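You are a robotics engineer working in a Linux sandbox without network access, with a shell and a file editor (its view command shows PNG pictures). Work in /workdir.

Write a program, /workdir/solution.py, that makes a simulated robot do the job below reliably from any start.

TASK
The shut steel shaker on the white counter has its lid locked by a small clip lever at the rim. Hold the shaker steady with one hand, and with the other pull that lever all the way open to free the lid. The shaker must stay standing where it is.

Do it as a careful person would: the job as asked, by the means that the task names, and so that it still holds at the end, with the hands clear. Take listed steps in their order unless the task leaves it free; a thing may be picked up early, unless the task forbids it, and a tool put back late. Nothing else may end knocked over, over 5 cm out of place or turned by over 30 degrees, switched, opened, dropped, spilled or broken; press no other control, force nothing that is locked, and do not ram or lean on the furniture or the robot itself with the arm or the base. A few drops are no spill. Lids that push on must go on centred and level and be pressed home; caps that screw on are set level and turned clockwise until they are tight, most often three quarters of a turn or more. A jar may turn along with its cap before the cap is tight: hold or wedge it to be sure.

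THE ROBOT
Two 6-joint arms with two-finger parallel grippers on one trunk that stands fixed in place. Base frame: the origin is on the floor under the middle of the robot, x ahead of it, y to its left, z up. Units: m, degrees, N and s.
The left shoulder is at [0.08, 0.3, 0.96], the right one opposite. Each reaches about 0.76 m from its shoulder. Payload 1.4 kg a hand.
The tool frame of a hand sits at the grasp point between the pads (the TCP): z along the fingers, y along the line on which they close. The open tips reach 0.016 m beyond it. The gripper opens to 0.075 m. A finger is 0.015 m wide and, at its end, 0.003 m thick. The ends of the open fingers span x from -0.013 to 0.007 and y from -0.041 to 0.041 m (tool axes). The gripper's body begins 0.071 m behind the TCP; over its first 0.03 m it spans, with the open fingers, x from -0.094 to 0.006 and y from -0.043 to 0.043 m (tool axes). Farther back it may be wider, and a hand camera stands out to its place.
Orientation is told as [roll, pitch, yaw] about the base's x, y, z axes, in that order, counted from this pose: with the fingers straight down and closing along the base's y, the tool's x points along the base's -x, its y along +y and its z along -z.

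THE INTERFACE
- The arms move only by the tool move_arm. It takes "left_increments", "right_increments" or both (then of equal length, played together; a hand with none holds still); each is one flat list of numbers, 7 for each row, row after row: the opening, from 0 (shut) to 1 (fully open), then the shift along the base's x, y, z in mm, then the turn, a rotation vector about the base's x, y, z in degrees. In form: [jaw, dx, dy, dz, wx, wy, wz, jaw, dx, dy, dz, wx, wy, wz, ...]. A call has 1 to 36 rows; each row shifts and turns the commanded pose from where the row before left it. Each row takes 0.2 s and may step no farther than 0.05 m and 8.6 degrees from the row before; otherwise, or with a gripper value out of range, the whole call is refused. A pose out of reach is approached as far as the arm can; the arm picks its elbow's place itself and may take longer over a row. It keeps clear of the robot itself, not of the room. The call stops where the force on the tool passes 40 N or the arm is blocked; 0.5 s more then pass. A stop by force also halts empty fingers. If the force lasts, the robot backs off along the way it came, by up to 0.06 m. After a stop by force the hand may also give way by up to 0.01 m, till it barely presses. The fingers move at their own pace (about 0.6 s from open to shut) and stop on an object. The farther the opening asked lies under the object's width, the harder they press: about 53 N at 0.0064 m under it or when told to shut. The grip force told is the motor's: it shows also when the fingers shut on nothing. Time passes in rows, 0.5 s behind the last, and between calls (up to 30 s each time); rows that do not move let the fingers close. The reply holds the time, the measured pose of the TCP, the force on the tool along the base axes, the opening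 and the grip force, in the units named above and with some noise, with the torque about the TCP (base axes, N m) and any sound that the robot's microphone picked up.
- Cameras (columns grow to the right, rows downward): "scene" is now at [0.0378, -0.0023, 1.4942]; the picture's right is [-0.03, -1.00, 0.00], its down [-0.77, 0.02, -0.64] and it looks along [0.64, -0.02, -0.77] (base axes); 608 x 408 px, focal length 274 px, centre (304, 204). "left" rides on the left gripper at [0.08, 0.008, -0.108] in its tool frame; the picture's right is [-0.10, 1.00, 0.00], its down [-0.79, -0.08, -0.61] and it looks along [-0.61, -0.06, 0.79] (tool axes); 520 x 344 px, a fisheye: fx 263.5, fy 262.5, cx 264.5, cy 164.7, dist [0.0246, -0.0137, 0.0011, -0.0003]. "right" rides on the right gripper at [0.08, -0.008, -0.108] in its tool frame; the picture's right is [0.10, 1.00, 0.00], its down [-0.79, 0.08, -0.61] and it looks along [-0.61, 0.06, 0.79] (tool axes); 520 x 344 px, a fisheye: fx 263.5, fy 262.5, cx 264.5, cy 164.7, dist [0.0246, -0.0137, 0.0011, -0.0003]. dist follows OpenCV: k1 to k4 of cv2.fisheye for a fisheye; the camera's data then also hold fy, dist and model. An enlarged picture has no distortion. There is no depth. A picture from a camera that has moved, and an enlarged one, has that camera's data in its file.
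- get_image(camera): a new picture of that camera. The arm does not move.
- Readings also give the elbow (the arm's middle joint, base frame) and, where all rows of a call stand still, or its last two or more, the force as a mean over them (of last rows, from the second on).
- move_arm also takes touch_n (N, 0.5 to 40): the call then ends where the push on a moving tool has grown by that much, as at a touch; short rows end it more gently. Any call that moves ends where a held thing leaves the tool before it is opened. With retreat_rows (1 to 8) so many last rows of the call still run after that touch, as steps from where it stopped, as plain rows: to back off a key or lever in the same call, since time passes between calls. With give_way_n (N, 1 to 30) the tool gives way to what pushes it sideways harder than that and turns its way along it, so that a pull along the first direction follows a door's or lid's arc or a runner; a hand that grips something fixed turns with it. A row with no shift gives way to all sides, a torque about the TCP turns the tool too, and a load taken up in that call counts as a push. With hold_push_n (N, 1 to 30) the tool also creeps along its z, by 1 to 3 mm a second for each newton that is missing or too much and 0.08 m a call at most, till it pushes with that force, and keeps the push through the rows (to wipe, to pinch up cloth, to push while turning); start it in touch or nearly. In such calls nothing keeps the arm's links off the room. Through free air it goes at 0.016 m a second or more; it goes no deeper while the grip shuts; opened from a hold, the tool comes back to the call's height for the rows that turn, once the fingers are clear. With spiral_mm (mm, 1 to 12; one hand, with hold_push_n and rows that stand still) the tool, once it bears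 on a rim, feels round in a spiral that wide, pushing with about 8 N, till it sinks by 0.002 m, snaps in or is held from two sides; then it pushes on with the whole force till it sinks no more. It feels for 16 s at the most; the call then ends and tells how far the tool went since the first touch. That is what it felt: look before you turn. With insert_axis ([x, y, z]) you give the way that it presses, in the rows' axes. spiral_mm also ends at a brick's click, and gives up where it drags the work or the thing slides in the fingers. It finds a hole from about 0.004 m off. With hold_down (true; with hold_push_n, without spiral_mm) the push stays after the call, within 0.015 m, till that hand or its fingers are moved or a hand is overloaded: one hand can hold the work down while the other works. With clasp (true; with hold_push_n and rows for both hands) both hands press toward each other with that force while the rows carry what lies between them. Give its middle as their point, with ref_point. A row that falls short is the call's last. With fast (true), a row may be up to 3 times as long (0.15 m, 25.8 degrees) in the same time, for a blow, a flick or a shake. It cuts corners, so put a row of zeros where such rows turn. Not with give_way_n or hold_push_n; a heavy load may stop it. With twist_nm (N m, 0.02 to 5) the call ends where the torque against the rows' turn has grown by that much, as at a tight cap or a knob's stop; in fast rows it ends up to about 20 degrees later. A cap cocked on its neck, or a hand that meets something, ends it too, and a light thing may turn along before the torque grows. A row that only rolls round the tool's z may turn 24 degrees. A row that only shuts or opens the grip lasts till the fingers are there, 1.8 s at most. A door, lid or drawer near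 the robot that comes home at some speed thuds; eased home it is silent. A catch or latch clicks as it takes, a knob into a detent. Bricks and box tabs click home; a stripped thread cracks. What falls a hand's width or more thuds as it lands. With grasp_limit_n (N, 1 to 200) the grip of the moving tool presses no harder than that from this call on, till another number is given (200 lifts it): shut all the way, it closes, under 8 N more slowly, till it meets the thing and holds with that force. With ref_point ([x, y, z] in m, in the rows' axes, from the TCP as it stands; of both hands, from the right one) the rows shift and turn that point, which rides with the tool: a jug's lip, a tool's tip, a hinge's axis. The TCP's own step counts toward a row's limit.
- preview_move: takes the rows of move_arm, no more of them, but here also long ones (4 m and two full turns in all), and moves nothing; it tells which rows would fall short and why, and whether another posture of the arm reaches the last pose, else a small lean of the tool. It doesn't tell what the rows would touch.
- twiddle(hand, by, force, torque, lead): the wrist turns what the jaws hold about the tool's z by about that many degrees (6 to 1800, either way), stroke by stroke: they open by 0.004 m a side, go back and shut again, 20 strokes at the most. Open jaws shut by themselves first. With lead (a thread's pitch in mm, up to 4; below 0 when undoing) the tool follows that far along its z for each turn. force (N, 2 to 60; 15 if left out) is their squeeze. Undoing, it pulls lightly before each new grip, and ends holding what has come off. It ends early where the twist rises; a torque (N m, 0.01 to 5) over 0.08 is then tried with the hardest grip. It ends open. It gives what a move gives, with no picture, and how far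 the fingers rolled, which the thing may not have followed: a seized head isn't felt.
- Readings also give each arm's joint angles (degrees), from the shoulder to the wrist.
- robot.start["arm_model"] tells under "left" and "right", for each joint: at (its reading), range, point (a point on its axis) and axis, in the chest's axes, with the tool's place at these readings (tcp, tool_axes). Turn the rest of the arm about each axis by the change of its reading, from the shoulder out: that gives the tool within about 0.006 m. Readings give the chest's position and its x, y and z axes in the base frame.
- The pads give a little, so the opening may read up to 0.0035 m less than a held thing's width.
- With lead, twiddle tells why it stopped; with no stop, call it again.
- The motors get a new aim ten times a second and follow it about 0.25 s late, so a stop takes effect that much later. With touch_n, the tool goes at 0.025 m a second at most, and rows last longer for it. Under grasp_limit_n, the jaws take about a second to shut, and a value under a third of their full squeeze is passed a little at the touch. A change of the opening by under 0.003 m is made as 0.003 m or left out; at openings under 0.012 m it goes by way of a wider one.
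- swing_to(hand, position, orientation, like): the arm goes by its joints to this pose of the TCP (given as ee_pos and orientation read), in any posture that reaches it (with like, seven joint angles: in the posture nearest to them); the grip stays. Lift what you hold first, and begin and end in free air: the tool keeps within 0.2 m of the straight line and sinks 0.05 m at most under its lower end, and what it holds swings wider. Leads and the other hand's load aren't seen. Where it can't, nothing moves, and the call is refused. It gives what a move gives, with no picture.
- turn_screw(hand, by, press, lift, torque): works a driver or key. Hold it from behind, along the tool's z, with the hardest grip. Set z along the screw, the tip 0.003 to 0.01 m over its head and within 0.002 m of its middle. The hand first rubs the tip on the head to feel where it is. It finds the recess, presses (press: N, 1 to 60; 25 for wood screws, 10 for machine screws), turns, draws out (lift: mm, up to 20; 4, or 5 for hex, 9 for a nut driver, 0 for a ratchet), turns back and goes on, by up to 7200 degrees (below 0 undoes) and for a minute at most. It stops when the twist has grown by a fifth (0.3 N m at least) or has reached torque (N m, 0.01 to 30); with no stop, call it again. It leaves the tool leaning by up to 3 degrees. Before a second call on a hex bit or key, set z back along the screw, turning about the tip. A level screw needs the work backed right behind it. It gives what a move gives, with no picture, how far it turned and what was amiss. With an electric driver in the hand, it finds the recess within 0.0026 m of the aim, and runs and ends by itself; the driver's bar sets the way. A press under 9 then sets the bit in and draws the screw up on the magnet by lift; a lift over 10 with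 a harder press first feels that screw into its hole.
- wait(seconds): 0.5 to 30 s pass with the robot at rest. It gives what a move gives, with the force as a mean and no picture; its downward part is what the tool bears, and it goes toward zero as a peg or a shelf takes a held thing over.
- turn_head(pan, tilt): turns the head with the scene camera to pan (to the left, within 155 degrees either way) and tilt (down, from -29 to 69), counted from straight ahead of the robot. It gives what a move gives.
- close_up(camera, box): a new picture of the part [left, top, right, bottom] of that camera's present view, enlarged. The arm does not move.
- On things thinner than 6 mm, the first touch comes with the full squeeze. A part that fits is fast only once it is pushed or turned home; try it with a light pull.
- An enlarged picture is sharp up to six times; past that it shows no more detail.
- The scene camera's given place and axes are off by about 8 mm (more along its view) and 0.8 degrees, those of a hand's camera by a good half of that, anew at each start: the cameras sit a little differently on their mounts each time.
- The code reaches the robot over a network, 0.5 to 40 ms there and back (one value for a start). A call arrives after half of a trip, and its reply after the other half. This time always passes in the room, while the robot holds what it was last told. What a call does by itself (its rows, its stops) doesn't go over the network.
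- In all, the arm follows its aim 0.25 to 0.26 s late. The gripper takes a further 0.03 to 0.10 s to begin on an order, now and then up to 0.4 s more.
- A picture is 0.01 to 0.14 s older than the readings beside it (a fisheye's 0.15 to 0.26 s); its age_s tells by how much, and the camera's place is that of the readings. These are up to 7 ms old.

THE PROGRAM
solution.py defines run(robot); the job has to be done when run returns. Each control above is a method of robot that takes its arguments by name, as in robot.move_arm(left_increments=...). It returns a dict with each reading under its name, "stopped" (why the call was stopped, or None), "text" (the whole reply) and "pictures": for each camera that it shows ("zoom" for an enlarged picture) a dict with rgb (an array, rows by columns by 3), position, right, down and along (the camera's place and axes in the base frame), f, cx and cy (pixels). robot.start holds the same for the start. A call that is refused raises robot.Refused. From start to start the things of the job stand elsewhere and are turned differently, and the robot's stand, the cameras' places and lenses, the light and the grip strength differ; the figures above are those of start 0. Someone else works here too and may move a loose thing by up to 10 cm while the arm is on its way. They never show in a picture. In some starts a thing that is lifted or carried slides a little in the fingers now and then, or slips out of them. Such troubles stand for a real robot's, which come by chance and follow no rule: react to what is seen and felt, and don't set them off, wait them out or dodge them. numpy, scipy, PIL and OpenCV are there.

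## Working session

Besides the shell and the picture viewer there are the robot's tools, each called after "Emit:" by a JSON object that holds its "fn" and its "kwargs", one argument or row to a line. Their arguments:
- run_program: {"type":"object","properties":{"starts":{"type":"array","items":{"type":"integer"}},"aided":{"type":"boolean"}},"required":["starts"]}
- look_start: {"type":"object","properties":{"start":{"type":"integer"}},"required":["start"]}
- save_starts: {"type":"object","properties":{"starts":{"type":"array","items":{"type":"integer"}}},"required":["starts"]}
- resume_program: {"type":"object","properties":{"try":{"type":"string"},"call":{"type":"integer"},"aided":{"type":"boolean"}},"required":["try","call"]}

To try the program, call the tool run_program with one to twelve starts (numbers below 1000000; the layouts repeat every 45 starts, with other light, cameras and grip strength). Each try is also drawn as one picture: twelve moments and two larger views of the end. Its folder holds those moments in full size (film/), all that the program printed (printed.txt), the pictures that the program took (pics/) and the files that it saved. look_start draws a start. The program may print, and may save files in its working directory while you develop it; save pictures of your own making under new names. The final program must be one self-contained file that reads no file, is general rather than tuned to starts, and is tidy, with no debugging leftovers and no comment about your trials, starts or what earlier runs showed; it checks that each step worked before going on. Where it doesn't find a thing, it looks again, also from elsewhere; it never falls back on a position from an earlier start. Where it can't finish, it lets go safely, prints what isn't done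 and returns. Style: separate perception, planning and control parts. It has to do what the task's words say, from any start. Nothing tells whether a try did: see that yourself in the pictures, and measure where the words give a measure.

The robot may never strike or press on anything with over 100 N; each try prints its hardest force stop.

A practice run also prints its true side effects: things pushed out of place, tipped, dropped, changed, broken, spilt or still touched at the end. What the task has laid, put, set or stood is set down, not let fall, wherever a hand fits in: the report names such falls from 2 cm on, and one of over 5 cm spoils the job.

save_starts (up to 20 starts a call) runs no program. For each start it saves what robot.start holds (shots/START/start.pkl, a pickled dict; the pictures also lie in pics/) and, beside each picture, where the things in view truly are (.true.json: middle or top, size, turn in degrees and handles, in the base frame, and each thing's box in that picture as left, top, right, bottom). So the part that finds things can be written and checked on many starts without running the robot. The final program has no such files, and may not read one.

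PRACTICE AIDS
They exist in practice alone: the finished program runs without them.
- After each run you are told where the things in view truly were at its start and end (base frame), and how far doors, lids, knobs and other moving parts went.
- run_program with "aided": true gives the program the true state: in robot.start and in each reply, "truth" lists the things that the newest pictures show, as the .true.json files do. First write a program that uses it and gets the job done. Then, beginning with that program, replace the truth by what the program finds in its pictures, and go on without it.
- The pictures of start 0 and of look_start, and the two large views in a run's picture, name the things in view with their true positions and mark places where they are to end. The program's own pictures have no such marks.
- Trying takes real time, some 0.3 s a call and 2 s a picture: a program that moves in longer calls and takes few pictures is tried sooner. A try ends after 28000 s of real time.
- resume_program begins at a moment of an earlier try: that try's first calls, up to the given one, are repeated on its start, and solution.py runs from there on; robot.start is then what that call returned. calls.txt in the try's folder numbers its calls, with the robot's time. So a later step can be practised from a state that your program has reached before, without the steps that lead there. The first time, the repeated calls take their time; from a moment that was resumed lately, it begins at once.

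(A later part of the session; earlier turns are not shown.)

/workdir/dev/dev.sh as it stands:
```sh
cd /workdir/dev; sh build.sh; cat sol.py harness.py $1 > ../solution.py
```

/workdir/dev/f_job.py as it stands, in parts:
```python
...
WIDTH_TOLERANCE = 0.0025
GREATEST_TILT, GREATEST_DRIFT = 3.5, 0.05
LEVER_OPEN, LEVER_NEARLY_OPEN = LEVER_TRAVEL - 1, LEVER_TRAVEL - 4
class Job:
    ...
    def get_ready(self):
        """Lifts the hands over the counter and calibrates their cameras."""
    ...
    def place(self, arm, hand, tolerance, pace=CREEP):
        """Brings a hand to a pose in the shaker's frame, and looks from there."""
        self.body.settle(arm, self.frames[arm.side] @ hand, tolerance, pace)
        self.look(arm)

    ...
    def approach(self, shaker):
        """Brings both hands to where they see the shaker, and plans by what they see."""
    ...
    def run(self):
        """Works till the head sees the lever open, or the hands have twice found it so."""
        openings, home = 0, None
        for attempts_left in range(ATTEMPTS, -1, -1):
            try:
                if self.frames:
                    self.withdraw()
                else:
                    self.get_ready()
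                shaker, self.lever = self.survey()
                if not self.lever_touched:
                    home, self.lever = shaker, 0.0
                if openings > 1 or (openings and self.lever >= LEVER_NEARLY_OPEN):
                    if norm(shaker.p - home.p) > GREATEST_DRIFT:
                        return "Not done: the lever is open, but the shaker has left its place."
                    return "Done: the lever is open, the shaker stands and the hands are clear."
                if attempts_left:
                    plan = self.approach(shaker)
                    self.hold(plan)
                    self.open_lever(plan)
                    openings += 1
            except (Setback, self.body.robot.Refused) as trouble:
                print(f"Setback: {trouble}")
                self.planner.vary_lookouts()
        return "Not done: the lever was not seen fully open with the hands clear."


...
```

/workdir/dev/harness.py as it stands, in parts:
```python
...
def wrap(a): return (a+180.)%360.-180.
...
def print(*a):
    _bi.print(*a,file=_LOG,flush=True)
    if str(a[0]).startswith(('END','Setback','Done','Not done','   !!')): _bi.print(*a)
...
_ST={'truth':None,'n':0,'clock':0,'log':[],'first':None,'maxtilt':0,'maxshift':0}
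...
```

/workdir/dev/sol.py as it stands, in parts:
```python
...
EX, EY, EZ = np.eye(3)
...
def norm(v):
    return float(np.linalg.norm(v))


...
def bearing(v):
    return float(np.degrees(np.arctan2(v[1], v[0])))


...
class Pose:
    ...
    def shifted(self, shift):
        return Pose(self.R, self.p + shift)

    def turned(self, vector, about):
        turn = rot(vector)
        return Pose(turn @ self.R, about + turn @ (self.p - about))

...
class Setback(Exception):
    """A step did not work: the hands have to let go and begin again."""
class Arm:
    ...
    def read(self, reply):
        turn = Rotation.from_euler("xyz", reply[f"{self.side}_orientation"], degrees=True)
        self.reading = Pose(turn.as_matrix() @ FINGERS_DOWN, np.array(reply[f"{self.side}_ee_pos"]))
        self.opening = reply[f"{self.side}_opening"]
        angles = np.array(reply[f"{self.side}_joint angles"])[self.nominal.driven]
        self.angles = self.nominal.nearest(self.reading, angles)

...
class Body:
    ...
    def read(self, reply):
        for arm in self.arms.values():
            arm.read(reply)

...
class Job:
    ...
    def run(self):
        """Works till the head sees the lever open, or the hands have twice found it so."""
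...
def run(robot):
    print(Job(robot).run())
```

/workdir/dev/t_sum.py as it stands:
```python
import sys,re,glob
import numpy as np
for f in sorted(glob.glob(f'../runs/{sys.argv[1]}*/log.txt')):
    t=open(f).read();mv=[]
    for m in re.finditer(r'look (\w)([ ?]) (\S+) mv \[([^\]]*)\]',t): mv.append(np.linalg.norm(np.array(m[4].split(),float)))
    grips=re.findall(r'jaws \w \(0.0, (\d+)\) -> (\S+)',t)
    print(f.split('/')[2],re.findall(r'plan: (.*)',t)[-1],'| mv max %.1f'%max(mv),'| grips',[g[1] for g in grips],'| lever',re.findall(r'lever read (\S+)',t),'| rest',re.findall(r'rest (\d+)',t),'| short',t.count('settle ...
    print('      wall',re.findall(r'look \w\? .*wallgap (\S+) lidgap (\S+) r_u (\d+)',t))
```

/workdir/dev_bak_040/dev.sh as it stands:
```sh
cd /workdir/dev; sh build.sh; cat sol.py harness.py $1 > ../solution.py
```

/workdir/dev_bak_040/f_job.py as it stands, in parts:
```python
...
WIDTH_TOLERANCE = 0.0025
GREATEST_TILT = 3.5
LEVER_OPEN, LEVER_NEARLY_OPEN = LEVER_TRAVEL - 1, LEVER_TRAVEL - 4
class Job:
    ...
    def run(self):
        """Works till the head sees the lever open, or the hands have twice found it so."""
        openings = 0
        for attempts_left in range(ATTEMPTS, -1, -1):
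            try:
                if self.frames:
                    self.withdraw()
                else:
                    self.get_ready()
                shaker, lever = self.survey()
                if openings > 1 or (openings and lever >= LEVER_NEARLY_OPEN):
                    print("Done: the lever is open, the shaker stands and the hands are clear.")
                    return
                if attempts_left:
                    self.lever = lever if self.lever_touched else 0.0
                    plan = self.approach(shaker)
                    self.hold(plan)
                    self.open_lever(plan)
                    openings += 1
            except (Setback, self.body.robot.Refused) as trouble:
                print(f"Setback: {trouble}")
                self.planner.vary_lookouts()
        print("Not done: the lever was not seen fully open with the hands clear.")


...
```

```bash
cd /workdir/dev; python t_sum.py 045 | grep -v wall; tail -17 ../runs/045_start113/log.txt | cut -c1-190; sed -n 14,200p ../runs/045_start115/log.txt | cut -c1-180; grep -E ' 0.19 | 0.20 ' ../runs/045_start121/log.txt | cut -c1-180
```

```text
045_start105 puller right hold at -85 from -85 dip 25 | mv max 5.9 | grips ['0.0155', '0.0158', '0.0155'] | lever ['19.5', '48.0', '50.0'] | rest [] | short 0 | off [2.4, -0.6]
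045_start109 puller left hold at 85 from 85 dip 25 | mv max 4.9 | grips ['0.0155', '0.0158'] | lever ['20.0', '50.0'] | rest [] | short 0 | off [-0.8, -0.4]
045_start110 puller left hold at 85 from 85 dip 25 | mv max 5.7 | grips ['0.0156', '0.0156'] | lever ['18.5', '50.0'] | rest [] | short 0 | off [0.9, 3.0]
045_start111 puller right hold at -85 from -85 dip 25 | mv max 8.1 | grips ['0.0152', '0.0156'] | lever ['17.0', '50.0'] | rest [] | short 0 | off [-0.4, 1.4]
045_start112 puller right hold at -85 from -85 dip 25 | mv max 6.1 | grips ['0.0156', '0.0157'] | lever ['18.5', '50.0'] | rest [] | short 0 | off [0.8, 4.0]
045_start113 puller right hold at -85 from -85 dip 25 | mv max 6.7 | grips ['0.0156', '0.016'] | lever ['18.0', '50.0'] | rest [] | short 0 | off [3.4, 2.6]
045_start114 puller left hold at 85 from 85 dip 25 | mv max 7.4 | grips ['0.0154', '0.0159'] | lever ['19.0', '50.0'] | rest [] | short 0 | off [1.2, -2.7]
045_start115 puller left hold at 78 from 78 dip 25 | mv max 5.6 | grips ['0.0154', '0.0157', '0.0157'] | lever ['18.0', '49.5', '50.0'] | rest [] | short 0 | off [1.7, -0.6]
045_start117 puller left hold at 85 from 85 dip 25 | mv max 5.1 | grips ['0.0154', '0.0157'] | lever ['19.0', '50.0'] | rest [] | short 0 | off [-0.5, 1.4]
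045_start118 puller right hold at -85 from -85 dip 25 | mv max 7.2 | grips ['0.0156', '0.016'] | lever ['18.0', '50.0'] | rest [] | short 0 | off [2.8, 0.8]
045_start120 puller right hold at -85 from -85 dip 25 | mv max 3.8 | grips ['0.0157', '0.0159'] | lever ['19.5', '50.0'] | rest [] | short 0 | off [1.7, -0.2]
045_start121 puller left hold at 85 from 85 dip 25 | mv max 11.0 | grips ['0.0156', '0.0156'] | lever ['19.5', '50.0'] | rest [] | short 0 | off [0.3, 4.7]
 64 look r  0.30 mv [ 0.2 -0.5  0.5] [ 0.   0.  -0.1] | tip [ 77.5   0.7 159.2] dip 35 yaw 0.6 roll 0.6 o 0.0352 | T:d=[ 1 -1  0] yaw-1 tilt0 lev=17.6
 67 look r  0.29 mv [ 0.7 -0.8  0.3] [ 0.  0. -0.] | tip [ 63.4   0.2 147.3] dip 35 yaw 0.1 roll -0.1 o 0.0352 | T:d=[ 1 -2  0] yaw-1 tilt0 lev=17.6
 68 jaws r (0.0, 35) -> 0.016 F [-2.7 -1.5 -0.4] T:d=[ 1 -2  0] yaw-1 tilt0 lev=17.2
 69 narrow 0.0632 F [-5.6  2.1  5. ] grasp 2.4
 72 look r? 0.27 mv [ 1.5 -0.6  0.2] [-0.4 -0.1 -0.1] | tip [ 68.    0.6 146.1] dip 22 yaw 0.3 roll 0.1 o 0.016 | T:d=[ 1 -2  0] yaw-1 tilt0 lev=29.7
 73 narrow 0.0596 F [-4.9  2.   6.1] grasp 4.2
 76 look r? 0.28 mv [ 1.5  0.5 -0.4] [-0.6 -0.3 -0.3] | tip [ 72.2   0.5 143. ] dip 10 yaw 0.3 roll -0.2 o 0.016 | T:d=[ 2 -2  0] yaw-1 tilt0 lev=42.0
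 77 narrow 0.0564 F [-0.1  1.4  6.6] grasp 5.0
 80 look r? 0.30 mv [ 1.9  1.6 -1.5] [-0.7 -0.6 -0.8] | tip [ 73.5   0.3 141.3] dip -4 yaw 1.1 roll -0.9 o 0.016 | T:d=[ 1 -3  0] yaw-1 tilt0 lev=50.0
 81 jaws r (0.035,) -> 0.0348 F [0.7 0.6 2. ] T:d=[ 2 -3  0] yaw-1 tilt0 lev=49.2
 84 look l? 0.24 mv [-0.4  2.1 -0.3] [-0.1 -0.1 -0.6] | wallgap 2.2 lidgap -1.5 r_u 29 dip 25 F [0.1 1.1 7.5] | T:d=[ 2 -3  0] yaw-1 tilt0 lev=49.2
    lever read 50.0
 85 jaws r (0.035,) -> 0.0348 F [ 3.2  2.2 -0.7] T:d=[ 2 -3  0] yaw-1 tilt0 lev=49.2
 88 jaws l (0.075,) -> 0.0752 F [-6.2  2.   2.9] T:d=[ 2 -4  0] yaw-1 tilt0 lev=49.3
 96 survey [594.8   1.  900. ] 197 (50.0,)  T:d=[ 2 -4  0] yaw-1 tilt0 lev=49.3
Done: the lever is open, the shaker stands and the hands are clear.
END clock 139.4 max tilt 0 min elbow 58.6 min score 0.24  T:d=[ 2 -4  0] yaw-1 tilt0 lev=49.3
plan: puller left hold at 78 from 78 dip 25
 27 look r  0.31 mv [ 2.2 -2.1  1.7] [-0.3  0.2  0.4] | wallgap 47.1 lidgap 34.4 r_u 66 dip 25 F [ 0.3  0.3 -1.9] | T:d=[0 0 0] yaw+0 tilt0 lev=0.0
 32 look r  0.30 mv [-0.1  1.2 -0.1] [-0.1 -0.1  0.3] | wallgap 15.8 lidgap 17.8 r_u 35 dip 25 F [-2.3 -0.4  0.3] | T:d=[0 0 0] yaw+0 tilt0 lev=0.0
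 37 look r  0.28 mv [ 0.4 -0.7 -0. ] [-0. -0. -0.] | wallgap 2.6 lidgap 7.3 r_u 22 dip 25 F [-7.6  1.1 -2.1] | T:d=[0 0 0] yaw+0 tilt0 lev=0.0
 40 look r  0.26 mv [-0.5  0.7 -1.8] [0.1 0.1 0.1] | wallgap 3.7 lidgap -1.9 r_u 22 dip 26 F [1.1 0.  5.2] | T:d=[0 0 0] yaw+0 tilt0 lev=0.0
 41 narrow 0.0723 F [-0.6  0.6  4. ] grasp 2.7
 44 look l  0.21 mv [-0.5 -2.1  0.3] [0.1 0.2 0.3] | tip [120.8   3.4 171.7] dip 10 yaw -0.4 roll -0.3 o 0.0349 | T:d=[0 0 0] yaw+0 tilt0 lev=0.0
 47 look l  0.23 mv [1.6 0.9 0.7] [0.  0.9 0. ] | tip [ 90.6  -0.7 167.4] dip 11 yaw -0.1 roll 0.2 o 0.0349 | T:d=[0 0 0] yaw+0 tilt0 lev=0.0
 50 look l  0.23 mv [-0.   0.2  0.3] [ 0.  -0.2 -0.1] | tip [ 79.   -0.3 162.3] dip 10 yaw 0.3 roll 0.1 o 0.0349 | T:d=[0 0 0] yaw+0 tilt0 lev=0.0
 53 look l  0.22 mv [0.1 0.3 0.1] [ 0.1 -0.2  0.1] | tip [ 59.4  -0.6 160.4] dip 10 yaw -0.2 roll 0.2 o 0.0349 | T:d=[0 0 0] yaw+0 tilt0 lev=0.0
 54 jaws l (0.0, 200) -> 0.0154 F [-5.8  4.3  0.1] T:d=[0 1 0] yaw+0 tilt0 lev=0.0
 55 narrow 0.0688 F [-4.4  0.5  2.7] grasp 2.5
 58 look l? 0.23 mv [ 1.   2.2 -0.4] [ 0.2 -1.3 -0.6] | tip [ 64.7   0.4 157.6] dip -1 yaw -0.0 roll -0.2 o 0.0154 | T:d=[0 1 0] yaw+0 tilt0 lev=8.5
 59 narrow 0.0662 F [-5.1  0.4  3. ] grasp 3.3
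 62 look l? 0.24 mv [-0.5  0.1 -1.3] [ 0.4 -1.   0.3] | tip [ 71.1  -0.1 154.4] dip -12 yaw -0.4 roll 0.1 o 0.0154 | T:d=[0 1 0] yaw+0 tilt0 lev=18.9
 63 jaws l (0.035,) -> 0.0346 F [ 0.1 -1.3  1.2] T:d=[0 1 0] yaw+0 tilt0 lev=18.2
 66 look r? 0.25 mv [ 0.3 -0.7 -0.2] [ 0.1 -0.  -0.6] | wallgap 2.0 lidgap -2.0 r_u 24 dip 26 F [-3.6  0.   3.6] | T:d=[0 1 0] yaw+0 tilt0 lev=18.2
    lever read 18.0
 67 look l  0.22 mv [ 0.2  0.5 -0.2] [-0.2  0.4 -0.2] | tip [103.2  -2.5 141.1] dip -11 yaw 0.0 roll 0.8 o 0.0346 | T:d=[0 1 0] yaw+0 tilt0 lev=18.2
 72 look l  0.24 mv [-2.1 -4.4  2.8] [-0.7  1.3  0.2] | tip [ 94.3   4.6 163.5] dip 21 yaw -0.4 roll -0.8 o 0.0346 | T:d=[0 1 0] yaw+0 tilt0 lev=18.2
 75 look l  0.23 mv [0.3 0.3 0. ] [ 0.  -0.1  0. ] | tip [ 79.1  -0.5 158.2] dip 20 yaw -0.0 roll -0.0 o 0.0346 | T:d=[0 1 0] yaw+0 tilt0 lev=18.2
 92 look l  0.22 mv [1.3 2.2 1.5] [ 0.1  0.3 -0.3] | tip [ 60.6  -1.  148.1] dip 20 yaw 0.1 roll 0.4 o 0.0346 | T:d=[0 1 0] yaw+0 tilt0 lev=18.3
 95 look l  0.24 mv [ 0.5  1.5 -0.1] [ 0.   0.1 -0.1] | tip [ 62.2  -1.4 149.6] dip 20 yaw 0.1 roll 0.2 o 0.0346 | T:d=[0 1 0] yaw+0 tilt0 lev=18.3
 96 jaws l (0.0, 35) -> 0.0157 F [ 4.8 -4.1 -0.2] T:d=[0 1 0] yaw+0 tilt0 lev=18.3
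 97 narrow 0.0627 F [-5.3  0.8  2.3] grasp 2.1
100 look l? 0.22 mv [ 0.6 -0.3 -0.7] [ 0.2 -0.4 -0. ] | tip [ 66.7  -0.1 147.6] dip 10 yaw -0.2 roll 0.0 o 0.0157 | T:d=[0 1 0] yaw+0 tilt0 lev=28.7
101 narrow 0.0589 F [-0.7 -0.3  5.7] grasp 1.7
104 look l? 0.23 mv [ 0.6 -0.7 -2.2] [ 0.1 -0.8 -0.1] | tip [ 70.7   0.1 144.7] dip -1 yaw -0.2 roll 0.0 o 0.0157 | T:d=[-1  2  0] yaw+0 tilt0 lev=39.2
105 narrow 0.0566 F [ 1.6 -1.5  4.7] grasp 3.0
108 look l? 0.25 mv [-0.3  0.2 -0.4] [ 0.4 -0.6  0.2] | tip [ 74.5  -0.2 140.8] dip -12 yaw -0.4 roll 0.3 o 0.0157 | T:d=[-1  3  0] yaw+0 tilt0 lev=49.8
109 jaws l (0.035,) -> 0.0346 F [-0.5  2.3  1.5] T:d=[-1  3  0] yaw+0 tilt0 lev=49.8
112 look r? 0.27 mv [ 1.  -1.3 -0.1] [ 0.1  0.  -0.1] | wallgap 1.3 lidgap -2.4 r_u 27 dip 26 F [ 2.  -1.2  5.3] | T:d=[-1  3  0] yaw+0 tilt0 lev=49.8
    lever read 49.5
113 look l  0.21 mv [ 0.2 -0.2 -0.3] [-0.   0.4 -0.5] | tip [108.5  -0.2 136.5] dip -12 yaw -0.2 roll 0.9 o 0.0346 | T:d=[-1  3  0] yaw+0 tilt0 lev=49.8
120 look l  0.23 mv [-1.3 -2.4  2.3] [-0.8  1.   0.5] | tip [108.4   3.5 144.6] dip 21 yaw -0.8 roll -0.8 o 0.0346 | T:d=[-1  3  0] yaw+0 tilt0 lev=49.9
125 look l  0.24 mv [-0.5 -2.  -0.5] [ 0.1 -0.2  0.2] | tip [ 92.5   3.  143. ] dip 19 yaw -0.3 roll -0.5 o 0.0346 | T:d=[-1  3  0] yaw+0 tilt0 lev=49.9
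146 look l  0.23 mv [1.2 1.4 1.9] [ 0.   0.5 -0.6] | tip [ 74.5  -2.  132.9] dip 21 yaw 0.8 roll 0.1 o 0.0346 | T:d=[-1  3  0] yaw+0 tilt0 lev=50.0
151 look l  0.23 mv [ 1.   1.5 -0.2] [ 0.  -0.1 -0.1] | tip [ 75.   -1.  134.1] dip 20 yaw -0.0 roll 0.4 o 0.0346 | T:d=[-1  3  0] yaw+0 tilt0 lev=50.0
152 jaws l (0.0, 35) -> 0.0157 F [ 4.2 -4.8  0.3] T:d=[-1  3  0] yaw+0 tilt0 lev=50.0
153 narrow 0.0528 F [-5.2  0.8  2.2] grasp 2.3
156 look l? 0.22 mv [ 0.6  0.8 -0.4] [ 0.1 -0.1 -0.9] | tip [ 74.2  -0.2 134. ] dip 13 yaw 0.3 roll 0.0 o 0.0157 | T:d=[-1  3  0] yaw-1 tilt0 lev=50.0
157 jaws l (0.035,) -> 0.0346 F [ 5.1 -3.  -0.1] T:d=[-1  3  0] yaw-1 tilt0 lev=50.0
161 look r? 0.28 mv [ 0.9 -0.8 -0.2] [-0. -0. -1.] | wallgap 1.7 lidgap -2.5 r_u 29 dip 26 F [-4.5  0.1  2.1] | T:d=[-1  3  0] yaw-1 tilt0 lev=50.0
    lever read 50.0
162 jaws l (0.035,) -> 0.0346 F [ 3.  -3.2 -0.2] T:d=[-1  3  0] yaw-1 tilt0 lev=50.0
165 jaws r (0.075,) -> 0.0749 F [-2.6 -0.4  3.2] T:d=[-1  3  0] yaw-1 tilt0 lev=50.0
173 survey [ 635.2 -108.   900. ] 161 (49.5,)  T:d=[-1  3  0] yaw-1 tilt0 lev=50.0
Done: the lever is open, the shaker stands and the hands are clear.
END clock 225.2 max tilt 0 min elbow 41.7 min score 0.20  T:d=[-1  3  0] yaw-1 tilt0 lev=50.0
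 36 look l  0.20 mv [-1.2  0.5 -1.4] [-0.  -0.8  0.3] | tip [119.4   0.5 172.5] dip 9 yaw -0.3 roll -0.3 o 0.0352 | T:d=[0 0 0] yaw+0 tilt0 lev=0.0
 39 look l  0.20 mv [-0.5  1.3 -0.2] [ 0.2 -0.9  0.2] | tip [ 95.1  -3.2 165.8] dip 9 yaw -0.2 roll 0.2 o 0.0352 | T:d=[0 0 0] yaw+0 tilt0 lev=0.0
 67 look lW 0.19 mv [-0.3  1.1 -2.8] [ 0.2 -1.5 -0.1] | tip [ 71.   -0.3 156.3] dip -11 yaw -0.1 roll 0.1 o 0.0156 | T:d=[0 2 0] yaw+1 tilt0 lev=19.9
 71 look r? 0.19 mv [ 0.2 -1.7 -0.7] [ 0.3 -0.2 -0.6] | wallgap 2.3 lidgap -0.7 r_u 26 dip 25 F [-4.4 -0.7  4.8] | T:d=[0 2 0] yaw+1 tilt0 lev=19.9
 72 look l  0.20 mv [-0.8 -0.9 -1.1] [-0.1 -0.4 -0.1] | tip [105.8  -1.6 144.1] dip -11 yaw 0.6 roll 1.5 o 0.0344 | T:d=[0 2 0] yaw+1 tilt0 lev=19.9
100 look l? 0.19 mv [ 0.8  0.1 -4. ] [ 0.4 -1.6  1. ] | tip [ 74.5  -0.6 138.5] dip -3 yaw -1.0 roll 1.3 o 0.016 | T:d=[-1  4  0] yaw+3 tilt0 lev=50.0
END clock 162.1 max tilt 0 min elbow 47.0 min score 0.19  T:d=[-1  5  0] yaw+3 tilt0 lev=50.0
```

Emit:
{"fn": "run_program", "kwargs": {
  "starts": [122,123,124,126,128,129,130,134],
  "aided": true
}}

```text
start 122: the program ran to its end; ended at 139 s after 98 calls; force stops 0; side effects: none; picture: runs/046_start122/film.png
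truly, at the start (base frame, m): front steel shaker middle [0.514, -0.111, 0.982], turned -122.0 degrees; front steel shaker clip middle [0.452, -0.114, 1.05], turned to 0.0 degrees (shut 0.0, open 50.0); front steel shaker lid middle [0.509, -0.108, 1.058], turned to -0.0 degrees (shut 0.0, open 105.0)
truly, at the end (base frame, m): front steel shaker middle [0.514, -0.115, 0.982], turned -122.0 degrees; front steel shaker clip middle [0.434, -0.12, 1.039], turned to 50.0 degrees (shut 0.0, open 50.0); front steel shaker lid middle [0.509, -0.112, 1.058], turned to -0.0 degrees (shut 0.0, open 105.0)
truly, parts that move: front steel shaker clip turns from 0 (shut) to 50 (open) degrees: 0 at the start, 0 to 50 on the way, 50 at the end; front steel shaker lid turns from 0 (shut) to 105 (open) degrees: -0 at the start, -0 to -0 on the way, -0 at the end
Done: the lever is open, the shaker stands and the hands are clear.
END clock 137.3 max tilt 0 min elbow 64.4 min score 0.22  T:d=[ 0 -4  0] yaw+0 tilt0 lev=50.0

start 123: the program ran to its end; ended at 143 s after 102 calls; force stops 0; side effects: none; picture: runs/046_start123/film.png
truly, at the start (base frame, m): front steel shaker middle [0.48, 0.015, 0.982], turned -167.0 degrees; front steel shaker clip middle [0.435, 0.056, 1.05], turned to 0.0 degrees (shut 0.0, open 50.0); front steel shaker lid middle [0.479, 0.02, 1.058], turned to -0.0 degrees (shut 0.0, open 105.0)
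truly, at the end (base frame, m): front steel shaker middle [0.484, 0.021, 0.982], turned -166.0 degrees; front steel shaker clip middle [0.424, 0.073, 1.039], turned to 50.0 degrees (shut 0.0, open 50.0); front steel shaker lid middle [0.483, 0.027, 1.058], turned to -0.0 degrees (shut 0.0, open 105.0)
truly, parts that move: front steel shaker clip turns from 0 (shut) to 50 (open) degrees: 0 at the start, 0 to 50 on the way, 50 at the end; front steel shaker lid turns from 0 (shut) to 105 (open) degrees: -0 at the start, -0 to -0 on the way, -0 at the end
Done: the lever is open, the shaker stands and the hands are clear.
END clock 141.9 max tilt 0 min elbow 69.6 min score 0.20  T:d=[4 6 0] yaw+1 tilt0 lev=50.0

start 124: the program ran to its end; ended at 140 s after 98 calls; force stops 0; side effects: none; picture: runs/046_start124/film.png
truly, at the start (base frame, m): front steel shaker middle [0.615, -0.015, 0.982], turned -100.0 degrees; front steel shaker clip middle [0.559, -0.04, 1.05], turned to 0.0 degrees (shut 0.0, open 50.0); front steel shaker lid middle [0.609, -0.014, 1.058], turned to -0.0 degrees (shut 0.0, open 105.0)
truly, at the end (base frame, m): front steel shaker middle [0.615, -0.021, 0.982], turned -101.0 degrees; front steel shaker clip middle [0.542, -0.054, 1.039], turned to 50.0 degrees (shut 0.0, open 50.0)
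truly, parts that move: front steel shaker clip turns from 0 (shut) to 50 (open) degrees: 0 at the start, 0 to 50 on the way, 50 at the end; front steel shaker lid turns from 0 (shut) to 105 (open) degrees: -0 at the start, -0 to -0 on the way, -0 at the end
Done: the lever is open, the shaker stands and the hands are clear.
END clock 139.1 max tilt 1 min elbow 52.4 min score 0.22  T:d=[ 0 -6  0] yaw-1 tilt0 lev=50.0

start 126: the program ran to its end; ended at 142 s after 102 calls; force stops 0; side effects: none; picture: runs/046_start126/film.png
truly, at the start (base frame, m): front steel shaker middle [0.468, -0.077, 0.982], turned -96.0 degrees; front steel shaker clip middle [0.414, -0.106, 1.05], turned to 0.0 degrees (shut 0.0, open 50.0); front steel shaker lid middle [0.462, -0.076, 1.058], turned to -0.0 degrees (shut 0.0, open 105.0)
truly, at the end (base frame, m): front steel shaker middle [0.471, -0.082, 0.982], turned -98.0 degrees; front steel shaker clip middle [0.401, -0.119, 1.039], turned to 50.0 degrees (shut 0.0, open 50.0); front steel shaker lid middle [0.465, -0.082, 1.058], turned to -0.0 degrees (shut 0.0, open 105.0)
truly, parts that move: front steel shaker clip turns from 0 (shut) to 50 (open) degrees: 0 at the start, 0 to 50 on the way, 50 at the end; front steel shaker lid turns from 0 (shut) to 105 (open) degrees: -0 at the start, -0 to -0 on the way, -0 at the end
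Done: the lever is open, the shaker stands and the hands are clear.
END clock 141.2 max tilt 0 min elbow 69.9 min score 0.21  T:d=[ 3 -5  0] yaw-2 tilt0 lev=50.0

start 128: the program ran to its end; ended at 146 s after 103 calls; force stops 0; side effects: none; picture: runs/046_start128/film.png
truly, at the start (base frame, m): front steel shaker middle [0.577, -0.004, 0.982], turned 180.0 degrees; front steel shaker clip middle [0.542, 0.047, 1.05], turned to 0.0 degrees (shut 0.0, open 50.0); front steel shaker lid middle [0.577, 0.002, 1.058], turned to -0.0 degrees (shut 0.0, open 105.0)
truly, at the end (base frame, m): front steel shaker middle [0.582, 0.0, 0.982], turned 180.0 degrees; front steel shaker clip middle [0.536, 0.065, 1.039], turned to 50.0 degrees (shut 0.0, open 50.0)
truly, parts that move: front steel shaker clip turns from 0 (shut) to 50 (open) degrees: 0 at the start, 0 to 50 on the way, 50 at the end; front steel shaker lid turns from 0 (shut) to 105 (open) degrees: -0 at the start, -0 to -0 on the way, -0 at the end
Done: the lever is open, the shaker stands and the hands are clear.
END clock 144.4 max tilt 0 min elbow 69.8 min score 0.23  T:d=[5 4 0] yaw+0 tilt0 lev=50.0

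start 129: the program ran to its end; ended at 151 s after 108 calls; force stops 0; side effects: none; picture: runs/046_start129/film.png
truly, at the start (base frame, m): front steel shaker middle [0.545, 0.107, 0.982], turned -151.0 degrees; front steel shaker clip middle [0.49, 0.134, 1.05], turned to 0.0 degrees (shut 0.0, open 50.0); front steel shaker lid middle [0.542, 0.112, 1.058], turned to -0.0 degrees (shut 0.0, open 105.0)
truly, at the end (base frame, m): front steel shaker middle [0.546, 0.114, 0.982], turned -149.0 degrees; front steel shaker clip middle [0.473, 0.145, 1.039], turned to 49.9 degrees (shut 0.0, open 50.0); front steel shaker lid middle [0.543, 0.119, 1.058], turned to -0.0 degrees (shut 0.0, open 105.0)
truly, parts that move: front steel shaker clip turns from 0 (shut) to 50 (open) degrees: 0 at the start, 0 to 50 on the way, 49.9 at the end; front steel shaker lid turns from 0 (shut) to 105 (open) degrees: -0 at the start, -0 to -0 on the way, -0 at the end
Done: the lever is open, the shaker stands and the hands are clear.
END clock 150.1 max tilt 0 min elbow 69.6 min score 0.20  T:d=[1 7 0] yaw+2 tilt0 lev=49.9

start 130: the program ran to its end; ended at 134 s after 92 calls; force stops 0; side effects: none; picture: runs/046_start130/film.png
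truly, at the start (base frame, m): front steel shaker middle [0.545, 0.074, 0.982], turned -158.0 degrees; front steel shaker clip middle [0.494, 0.107, 1.05], turned to 0.0 degrees (shut 0.0, open 50.0); front steel shaker lid middle [0.543, 0.079, 1.058], turned to -0.0 degrees (shut 0.0, open 105.0)
truly, at the end (base frame, m): front steel shaker middle [0.548, 0.08, 0.982], turned -156.0 degrees; front steel shaker clip middle [0.479, 0.12, 1.039], turned to 50.0 degrees (shut 0.0, open 50.0); front steel shaker lid middle [0.545, 0.085, 1.058], turned to -0.0 degrees (shut 0.0, open 105.0)
truly, parts that move: front steel shaker clip turns from 0 (shut) to 50 (open) degrees: 0 at the start, 0 to 50 on the way, 50 at the end; front steel shaker lid turns from 0 (shut) to 105 (open) degrees: -0 at the start, -0 to -0 on the way, -0 at the end
Done: the lever is open, the shaker stands and the hands are clear.
END clock 133.0 max tilt 0 min elbow 69.6 min score 0.24  T:d=[3 6 0] yaw+2 tilt0 lev=50.0

start 134: the program ran to its end; ended at 149 s after 104 calls; force stops 0; side effects: none; picture: runs/046_start134/film.png
truly, at the start (base frame, m): front steel shaker middle [0.492, 0.034, 0.982], turned -124.0 degrees; front steel shaker clip middle [0.43, 0.033, 1.05], turned to 0.0 degrees (shut 0.0, open 50.0); front steel shaker lid middle [0.487, 0.037, 1.058], turned to -0.0 degrees (shut 0.0, open 105.0)
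truly, at the end (base frame, m): front steel shaker middle [0.492, 0.035, 0.982], turned -124.0 degrees; front steel shaker clip middle [0.412, 0.033, 1.039], turned to 50.0 degrees (shut 0.0, open 50.0); front steel shaker lid middle [0.487, 0.038, 1.058], turned to -0.0 degrees (shut 0.0, open 105.0)
truly, parts that move: front steel shaker clip turns from 0 (shut) to 50 (open) degrees: 0 at the start, 0 to 50 on the way, 50 at the end; front steel shaker lid turns from 0 (shut) to 105 (open) degrees: -0 at the start, -0 to -0 on the way, -0 at the end
Done: the lever is open, the shaker stands and the hands are clear.
END clock 147.4 max tilt 0 min elbow 40.4 min score 0.21  T:d=[0 1 0] yaw+0 tilt0 lev=50.0
```

```bash
cd /workdir/dev; python - <<'E'
import re,glob,numpy as np
W=[];N=[]
for f in glob.glob('../runs/04[2-6]*/log.txt'):
    t=open(f).read();s=[float(x) for x in re.findall(r'look \w[W ?] (\S+) mv',t)]
    W.append(min(s[:2]));N.append(min(s[2:]))
print('wide',np.sort(W)[:10],np.mean(W),np.std(W));print('narrow',np.sort(N)[:10],np.mean(N),np.std(N))
E
cat > x_fault.py <<'E'
def experiment(robot):
    job=Job(robot);k=int(abs(robot.start['pictures']['scene']['position'][0])*1e6)
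    rng=np.random.default_rng(k);a=rng.uniform(0,2*np.pi);off=0.09*np.array([np.cos(a),np.sin(a),0]);turn=rng.uniform(-10,10)
    print('END fake offset',off*1e3,turn)
    sv=job.survey;n=[0,0]
    def survey():
        s,l=sv();n[0]+=1
        return (s.turned(turn*EZ,s.p).shifted(off) if n[0]==1 else s),l
    job.survey=survey
    pull=job.pull
    def p(*a):
        pull(*a);n[1]+=1
        if n[1]==1: raise Setback('injected')
    job.pull=p
    print(job.run())
E
sh dev.sh x_fault.py
```

```text
wide [0.2  0.2  0.2  0.21 0.21 0.22 0.23 0.23 0.24 0.24] 0.2504255319148936 0.023786054094740418
narrow [0.19 0.2  0.2  0.2  0.2  0.21 0.21 0.21 0.21 0.22] 0.2295744680851064 0.018213561326836335
```

Emit:
{"fn": "run_program", "kwargs": {
  "starts": [0,1,4,9,17,8,13,35],
  "aided": true
}}

```text
start 0: the program ran to its end; ended at 198 s after 129 calls; force stops 0; side effects: none; picture: runs/047_start0/film.png
truly, at the start (base frame, m): front steel shaker middle [0.564, -0.084, 0.982], turned -172.0 degrees; front steel shaker clip middle [0.522, -0.039, 1.05], turned to 0.0 degrees (shut 0.0, open 50.0); front steel shaker lid middle [0.563, -0.078, 1.058], turned to -0.0 degrees (shut 0.0, open 105.0)
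truly, at the end (base frame, m): front steel shaker middle [0.566, -0.076, 0.982], turned -171.0 degrees; front steel shaker clip middle [0.51, -0.02, 1.039], turned to 50.0 degrees (shut 0.0, open 50.0); front steel shaker lid middle [0.565, -0.07, 1.058], turned to -0.0 degrees (shut 0.0, open 105.0)
truly, parts that move: front steel shaker clip turns from 0 (shut) to 50 (open) degrees: 0 at the start, 0 to 50 on the way, 50 at the end; front steel shaker lid turns from 0 (shut) to 105 (open) degrees: -0 at the start, -0 to -0 on the way, -0 at the end
END fake offset [ 5.2 89.8  0. ] 1.9069029585466968
Setback: injected
Not done: the lever is open, but the shaker has left its place.
END clock 196.6 max tilt 1 min elbow 45.1 min score 0.24  T:d=[2 8 0] yaw+1 tilt0 lev=50.0

start 1: the program ran to its end; ended at 205 s after 133 calls; force stops 0; side effects: none; picture: runs/047_start1/film.png
truly, at the start (base frame, m): front steel shaker middle [0.485, 0.101, 0.982], turned 163.0 degrees; front steel shaker clip middle [0.466, 0.159, 1.05], turned to 0.0 degrees (shut 0.0, open 50.0); front steel shaker lid middle [0.487, 0.106, 1.058], turned to -0.0 degrees (shut 0.0, open 105.0)
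truly, at the end (base frame, m): front steel shaker middle [0.493, 0.104, 0.982], turned 165.0 degrees; front steel shaker clip middle [0.465, 0.179, 1.039], turned to 50.0 degrees (shut 0.0, open 50.0); front steel shaker lid middle [0.494, 0.11, 1.058], turned to -0.0 degrees (shut 0.0, open 105.0)
truly, parts that move: front steel shaker clip turns from 0 (shut) to 50 (open) degrees: 0 at the start, 0 to 50 on the way, 50 at the end; front steel shaker lid turns from 0 (shut) to 105 (open) degrees: -0 at the start, -0 to -0 on the way, -0 at the end
END fake offset [-3.6 89.9  0. ] -8.573751865194188
Setback: the shaker is out of reach
Setback: injected
Done: the lever is open, the shaker stands and the hands are clear.
END clock 203.7 max tilt 0 min elbow 69.7 min score 0.22  T:d=[8 3 0] yaw+2 tilt0 lev=50.0

start 4: the program ran to its end; ended at 227 s after 140 calls; force stops 0; side effects: none; picture: runs/047_start4/film.png
truly, at the start (base frame, m): front steel shaker middle [0.631, -0.039, 0.982], turned -110.0 degrees; front steel shaker clip middle [0.572, -0.054, 1.05], turned to 0.0 degrees (shut 0.0, open 50.0)
truly, at the end (base frame, m): front steel shaker middle [0.631, -0.041, 0.982], turned -110.0 degrees; front steel shaker clip middle [0.554, -0.063, 1.039], turned to 50.0 degrees (shut 0.0, open 50.0)
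truly, parts that move: front steel shaker clip turns from 0 (shut) to 50 (open) degrees: 0 at the start, 0 to 50 on the way, 50 at the end; front steel shaker lid turns from 0 (shut) to 105 (open) degrees: -0 at the start, -0 to -0 on the way, -0 at the end
END fake offset [10.9 89.3  0. ] 3.562045701256338
Setback: the right hand does not see the shaker where it was
Setback: injected
Done: the lever is open, the shaker stands and the hands are clear.
END clock 226.0 max tilt 0 min elbow 35.2 min score 0.16  T:d=[ 0 -2  0] yaw+0 tilt0 lev=50.0

start 9: the program ran to its end; ended at 227 s after 147 calls; force stops 0; side effects: none; picture: runs/047_start9/film.png
truly, at the start (base frame, m): front steel shaker middle [0.617, 0.114, 0.982], turned -88.0 degrees; front steel shaker clip middle [0.567, 0.078, 1.05], turned to 0.0 degrees (shut 0.0, open 50.0); front steel shaker lid middle [0.611, 0.114, 1.058], turned to -0.0 degrees (shut 0.0, open 105.0)
truly, at the end (base frame, m): front steel shaker middle [0.618, 0.111, 0.982], turned -88.0 degrees; front steel shaker clip middle [0.555, 0.062, 1.039], turned to 50.0 degrees (shut 0.0, open 50.0); front steel shaker lid middle [0.612, 0.11, 1.058], turned to -0.0 degrees (shut 0.0, open 105.0)
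truly, parts that move: front steel shaker clip turns from 0 (shut) to 50 (open) degrees: 0 at the start, 0 to 50 on the way, 50 at the end; front steel shaker lid turns from 0 (shut) to 105 (open) degrees: -0 at the start, -0 to -0 on the way, -0 at the end
END fake offset [ 36.4 -82.3   0. ] 2.7374469628868994
Setback: the right hand does not see the shaker where it was
Setback: injected
Done: the lever is open, the shaker stands and the hands are clear.
END clock 226.0 max tilt 1 min elbow 45.2 min score 0.15  T:d=[ 1 -3  0] yaw+0 tilt0 lev=50.0

start 17: the program ran to its end; ended at 239 s after 161 calls; force stops 0; side effects: none; picture: runs/047_start17/film.png
truly, at the start (base frame, m): front steel shaker middle [0.744, -0.007, 0.982], turned -176.0 degrees; front steel shaker clip middle [0.706, 0.041, 1.05], turned to 0.0 degrees (shut 0.0, open 50.0)
truly, at the end (base frame, m): front steel shaker middle [0.752, -0.003, 0.982], turned -177.0 degrees; front steel shaker clip middle [0.702, 0.059, 1.039], turned to 50.0 degrees (shut 0.0, open 50.0)
truly, parts that move: front steel shaker clip turns from 0 (shut) to 50 (open) degrees: 0 at the start, 0 to 50 on the way, 50 at the end; front steel shaker lid turns from 0 (shut) to 105 (open) degrees: -0 at the start, -0 to -0 on the way, -0 at the end
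END fake offset [ 47.9 -76.2   0. ] -5.021464073705804
Setback: the shaker is out of reach
Setback: injected
Done: the lever is open, the shaker stands and the hands are clear.
END clock 237.5 max tilt 0 min elbow 33.5 min score 0.24  T:d=[8 4 0] yaw-1 tilt0 lev=50.0

start 8: the program ran to its end; ended at 252 s after 172 calls; force stops 0; side effects: none; picture: runs/047_start8/film.png
truly, at the start (base frame, m): front steel shaker middle [0.674, -0.095, 0.982], turned 172.0 degrees; front steel shaker clip middle [0.646, -0.04, 1.05], turned to 0.0 degrees (shut 0.0, open 50.0)
truly, at the end (base frame, m): front steel shaker middle [0.685, -0.091, 0.982], turned 171.0 degrees; front steel shaker clip middle [0.649, -0.02, 1.039], turned to 50.0 degrees (shut 0.0, open 50.0)
truly, parts that move: front steel shaker clip turns from 0 (shut) to 50 (open) degrees: 0 at the start, 0 to 50 on the way, 50 at the end; front steel shaker lid turns from 0 (shut) to 105 (open) degrees: -0 at the start, -0 to -0 on the way, -0 at the end
END fake offset [ 51.  -74.2   0. ] 1.7380245605469717
Setback: the shaker is out of reach
Setback: injected
Done: the lever is open, the shaker stands and the hands are clear.
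END clock 250.4 max tilt 0 min elbow 45.7 min score 0.24  T:d=[11  4  0] yaw-1 tilt0 lev=50.0

start 13: the program ran to its end; ended at 275 s after 185 calls; force stops 0; side effects: none; picture: runs/047_start13/film.png
truly, at the start (base frame, m): front steel shaker middle [0.705, -0.078, 0.982], turned -71.0 degrees; front steel shaker clip middle [0.669, -0.128, 1.05], turned to 0.0 degrees (shut 0.0, open 50.0)
truly, at the end (base frame, m): front steel shaker middle [0.71, -0.08, 0.982], turned -70.0 degrees; front steel shaker clip middle [0.665, -0.146, 1.039], turned to 50.0 degrees (shut 0.0, open 50.0)
truly, parts that move: front steel shaker clip turns from 0 (shut) to 50 (open) degrees: 0 at the start, 0 to 50 on the way, 50 at the end; front steel shaker lid turns from 0 (shut) to 105 (open) degrees: -0 at the start, -0 to -0 on the way, -0 at the end
END fake offset [-52.1  73.4   0. ] -9.747425564569488
Setback: the right hand does not see the shaker where it was
Setback: injected
Done: the lever is open, the shaker stands and the hands are clear.
END clock 273.5 max tilt 0 min elbow 36.8 min score 0.17  T:d=[ 5 -2  0] yaw+1 tilt0 lev=50.0

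start 35: the program ran to its end; ended at 226 s after 151 calls; force stops 0; side effects: none; picture: runs/047_start35/film.png
truly, at the start (base frame, m): front steel shaker middle [0.499, -0.293, 0.982], turned -124.0 degrees; front steel shaker clip middle [0.437, -0.294, 1.05], turned to 0.0 degrees (shut 0.0, open 50.0); front steel shaker lid middle [0.494, -0.29, 1.058], turned to -0.0 degrees (shut 0.0, open 105.0)
truly, at the end (base frame, m): front steel shaker middle [0.501, -0.3, 0.982], turned -127.0 degrees; front steel shaker clip middle [0.421, -0.299, 1.039], turned to 50.0 degrees (shut 0.0, open 50.0); front steel shaker lid middle [0.496, -0.297, 1.058], turned to -0.0 degrees (shut 0.0, open 105.0)
truly, parts that move: front steel shaker clip turns from 0 (shut) to 50 (open) degrees: 0 at the start, 0 to 50 on the way, 50 at the end; front steel shaker lid turns from 0 (shut) to 105 (open) degrees: -0 at the start, -0 to -0 on the way, -0 at the end
END fake offset [-5.7 89.8  0. ] 5.115115535201566
Setback: injected
Not done: the lever is open, but the shaker has left its place.
END clock 224.7 max tilt 0 min elbow 31.2 min score 0.23  T:d=[ 2 -7  0] yaw-3 tilt0 lev=50.0
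```

```bash
cd /workdir/dev; python - <<'E'
def sub(f,a,b,n=1):
    s=open(f).read();assert s.count(a)==n,(f,a,s.count(a));open(f,'w').write(s.replace(a,b))
sub('f_job.py','openings, home = 0, None','openings = 0')
sub('f_job.py','''                shaker, self.lever = self.survey()
                if not self.lever_touched:
                    home, self.lever = shaker, 0.0
                if openings > 1 or (openings and self.lever >= LEVER_NEARLY_OPEN):
                    if norm(shaker.p - home.p) > GREATEST_DRIFT:
                        return "Not done: the lever is open, but the shaker has left its place."
                    return "Done: the lever is open, the shaker stands and the hands are clear."
                if attempts_left:
''','''                shaker, lever = self.survey()
                if openings > 1 or (openings and lever >= LEVER_NEARLY_OPEN):
                    return "Done: the lever is open, the shaker stands and the hands are clear."
                if attempts_left:
                    self.lever = lever if self.lever_touched else 0.0
''')
sub('f_job.py','GREATEST_TILT, GREATEST_DRIFT = 3.5, 0.05','GREATEST_TILT = 3.5')
E
grep -n 'look\|Setback' ../runs/047_start13/log.txt | head -5 | cut -c1-170;  grep -n 'look\|Setback' ../runs/047_start4/log.txt | head -5 | cut -c1-170; grep -n 'look\|Setback' ../runs/047_start9/log.txt | head -5 | cut -c1-170
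cat > x_wide.py <<'E'
_fa=fit_anew
def fit_anew(v,p):
    r=_fa(v,p);_ST.setdefault('sv',[]).append(round(r[1],2));return r
def experiment(robot):
    job=Job(robot);job.get_ready();shaker,lv=job.survey()
    b=[x for x in _ST['truth'] if 'yaw' in x][0]
    try: job.approach(shaker)
    except Setback as e: print('Setback',e)
    print('END survey',_ST['sv'],'yaw err %.0f'%wrap(bearing(shaker.R[:,0])-b['yaw']+51),'pos err',(shaker.p-b['centre'])[:2]*1e3,'lever',lv,'cam',[a.camera_error*1e3 for a in job.arms.values()],'scores',['%.2f'%l['score'] for l in _ST['log']])
E
sh dev.sh x_wide.py
```

```text
6: 10 look lW 0.30 mv [38.4 79.2  7.1] [ 1.1 -2.8  8.3] | wallgap 181.4 lidgap 61.9 r_u 199 dip 26 F [0.1 0.4 1.8] | T:d=[0 0 0] yaw+0 tilt0 lev=0.0
8:Setback: the right hand does not see the shaker where it was
11: 18 look lW 0.27 mv [ 10.8 -14.6  -1.1] [ 0.1  0.1 -0.8] | wallgap 85.8 lidgap 72.6 r_u 93 dip 35 F [-6.5  2.4 -3.4] | T:d=[0 0 0] yaw+0 tilt0 lev=0.0
13: 19 look rW 0.28 mv [ 13.5 -20.4  16.4] [ 2.2  1.5 -0. ] | tip [151.2  23.2 184.7] dip 22 yaw -0.1 roll 1.8 o 0.0351 | T:d=[0 0 0] yaw+0 tilt0 lev=0.0
16: 23 look l  0.32 mv [ 0.6 -0.6  1.8] [ 0.2 -0.2 -0.5] | wallgap 97.7 lidgap 54.2 r_u 104 dip 37 F [ 6.1 -2.7  2.5] | T:d=[0 0 0] yaw+0 tilt0 lev=0.0
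6: 10 look lW 0.19 mv [45.  75.5  6.6] [  0.4  -0.1 -16.8] | wallgap 177.0 lidgap 55.2 r_u 197 dip 25 F [-3.1 -0.3 -1.6] | T:d=[0 0 0] yaw+0 tilt0 lev=0.0
8: 11 look rW 0.16 mv [45.3 65.8  8. ] [ -2.9   4.4 -19.1] | tip [134.  -24.6 184.8] dip 14 yaw 18.8 roll -1.9 o 0.035 | T:d=[0 0 0] yaw+0 tilt0 lev=0.0
11: 14 look l  0.21 mv [ 1.6 -1.6  3.8] [1.1 0.2 1.1] | wallgap 99.6 lidgap 51.0 r_u 117 dip 27 F [5.6 0.  0.5] | T:d=[0 0 0] yaw+0 tilt0 lev=0.0
13:Setback: the right hand does not see the shaker where it was
16: 22 look lW 0.25 mv [ 6.3 -8.6 -1.3] [-0.1 -0.3  2.1] | wallgap 93.5 lidgap 61.3 r_u 113 dip 25 F [-3.8  0.4 -0.4] | T:d=[0 0 0] yaw+0 tilt0 lev=0.0
6: 10 look lW 0.30 mv [-24.8 -83.4  -1.3] [-0.3  4.3 -5.5] | wallgap 27.2 lidgap 64.7 r_u 47 dip 25 F [-1.   1.2  1.9] | T:d=[0 0 0] yaw+0 tilt0 lev=0.0
8:Setback: the right hand does not see the shaker where it was
11: 18 look lW 0.28 mv [13.1  3.3  2.4] [ 0.7  0.  -1.7] | wallgap 104.5 lidgap 66.5 r_u 111 dip 36 F [-2.8  0.5 -2.1] | T:d=[0 0 0] yaw+0 tilt0 lev=0.0
13: 19 look rW 0.28 mv [-6.2  1.6 -0.8] [6.5 1.  2.2] | tip [170.1  -0.1 204.6] dip 21 yaw 0.0 roll 6.4 o 0.035 | T:d=[0 0 0] yaw+0 tilt0 lev=0.0
16: 22 look l  0.31 mv [-0.2  0.1  0.5] [-0.   0.  -0.1] | wallgap 100.3 lidgap 65.6 r_u 108 dip 35 F [3.7 1.8 1.6] | T:d=[0 0 0] yaw+0 tilt0 lev=0.0
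```

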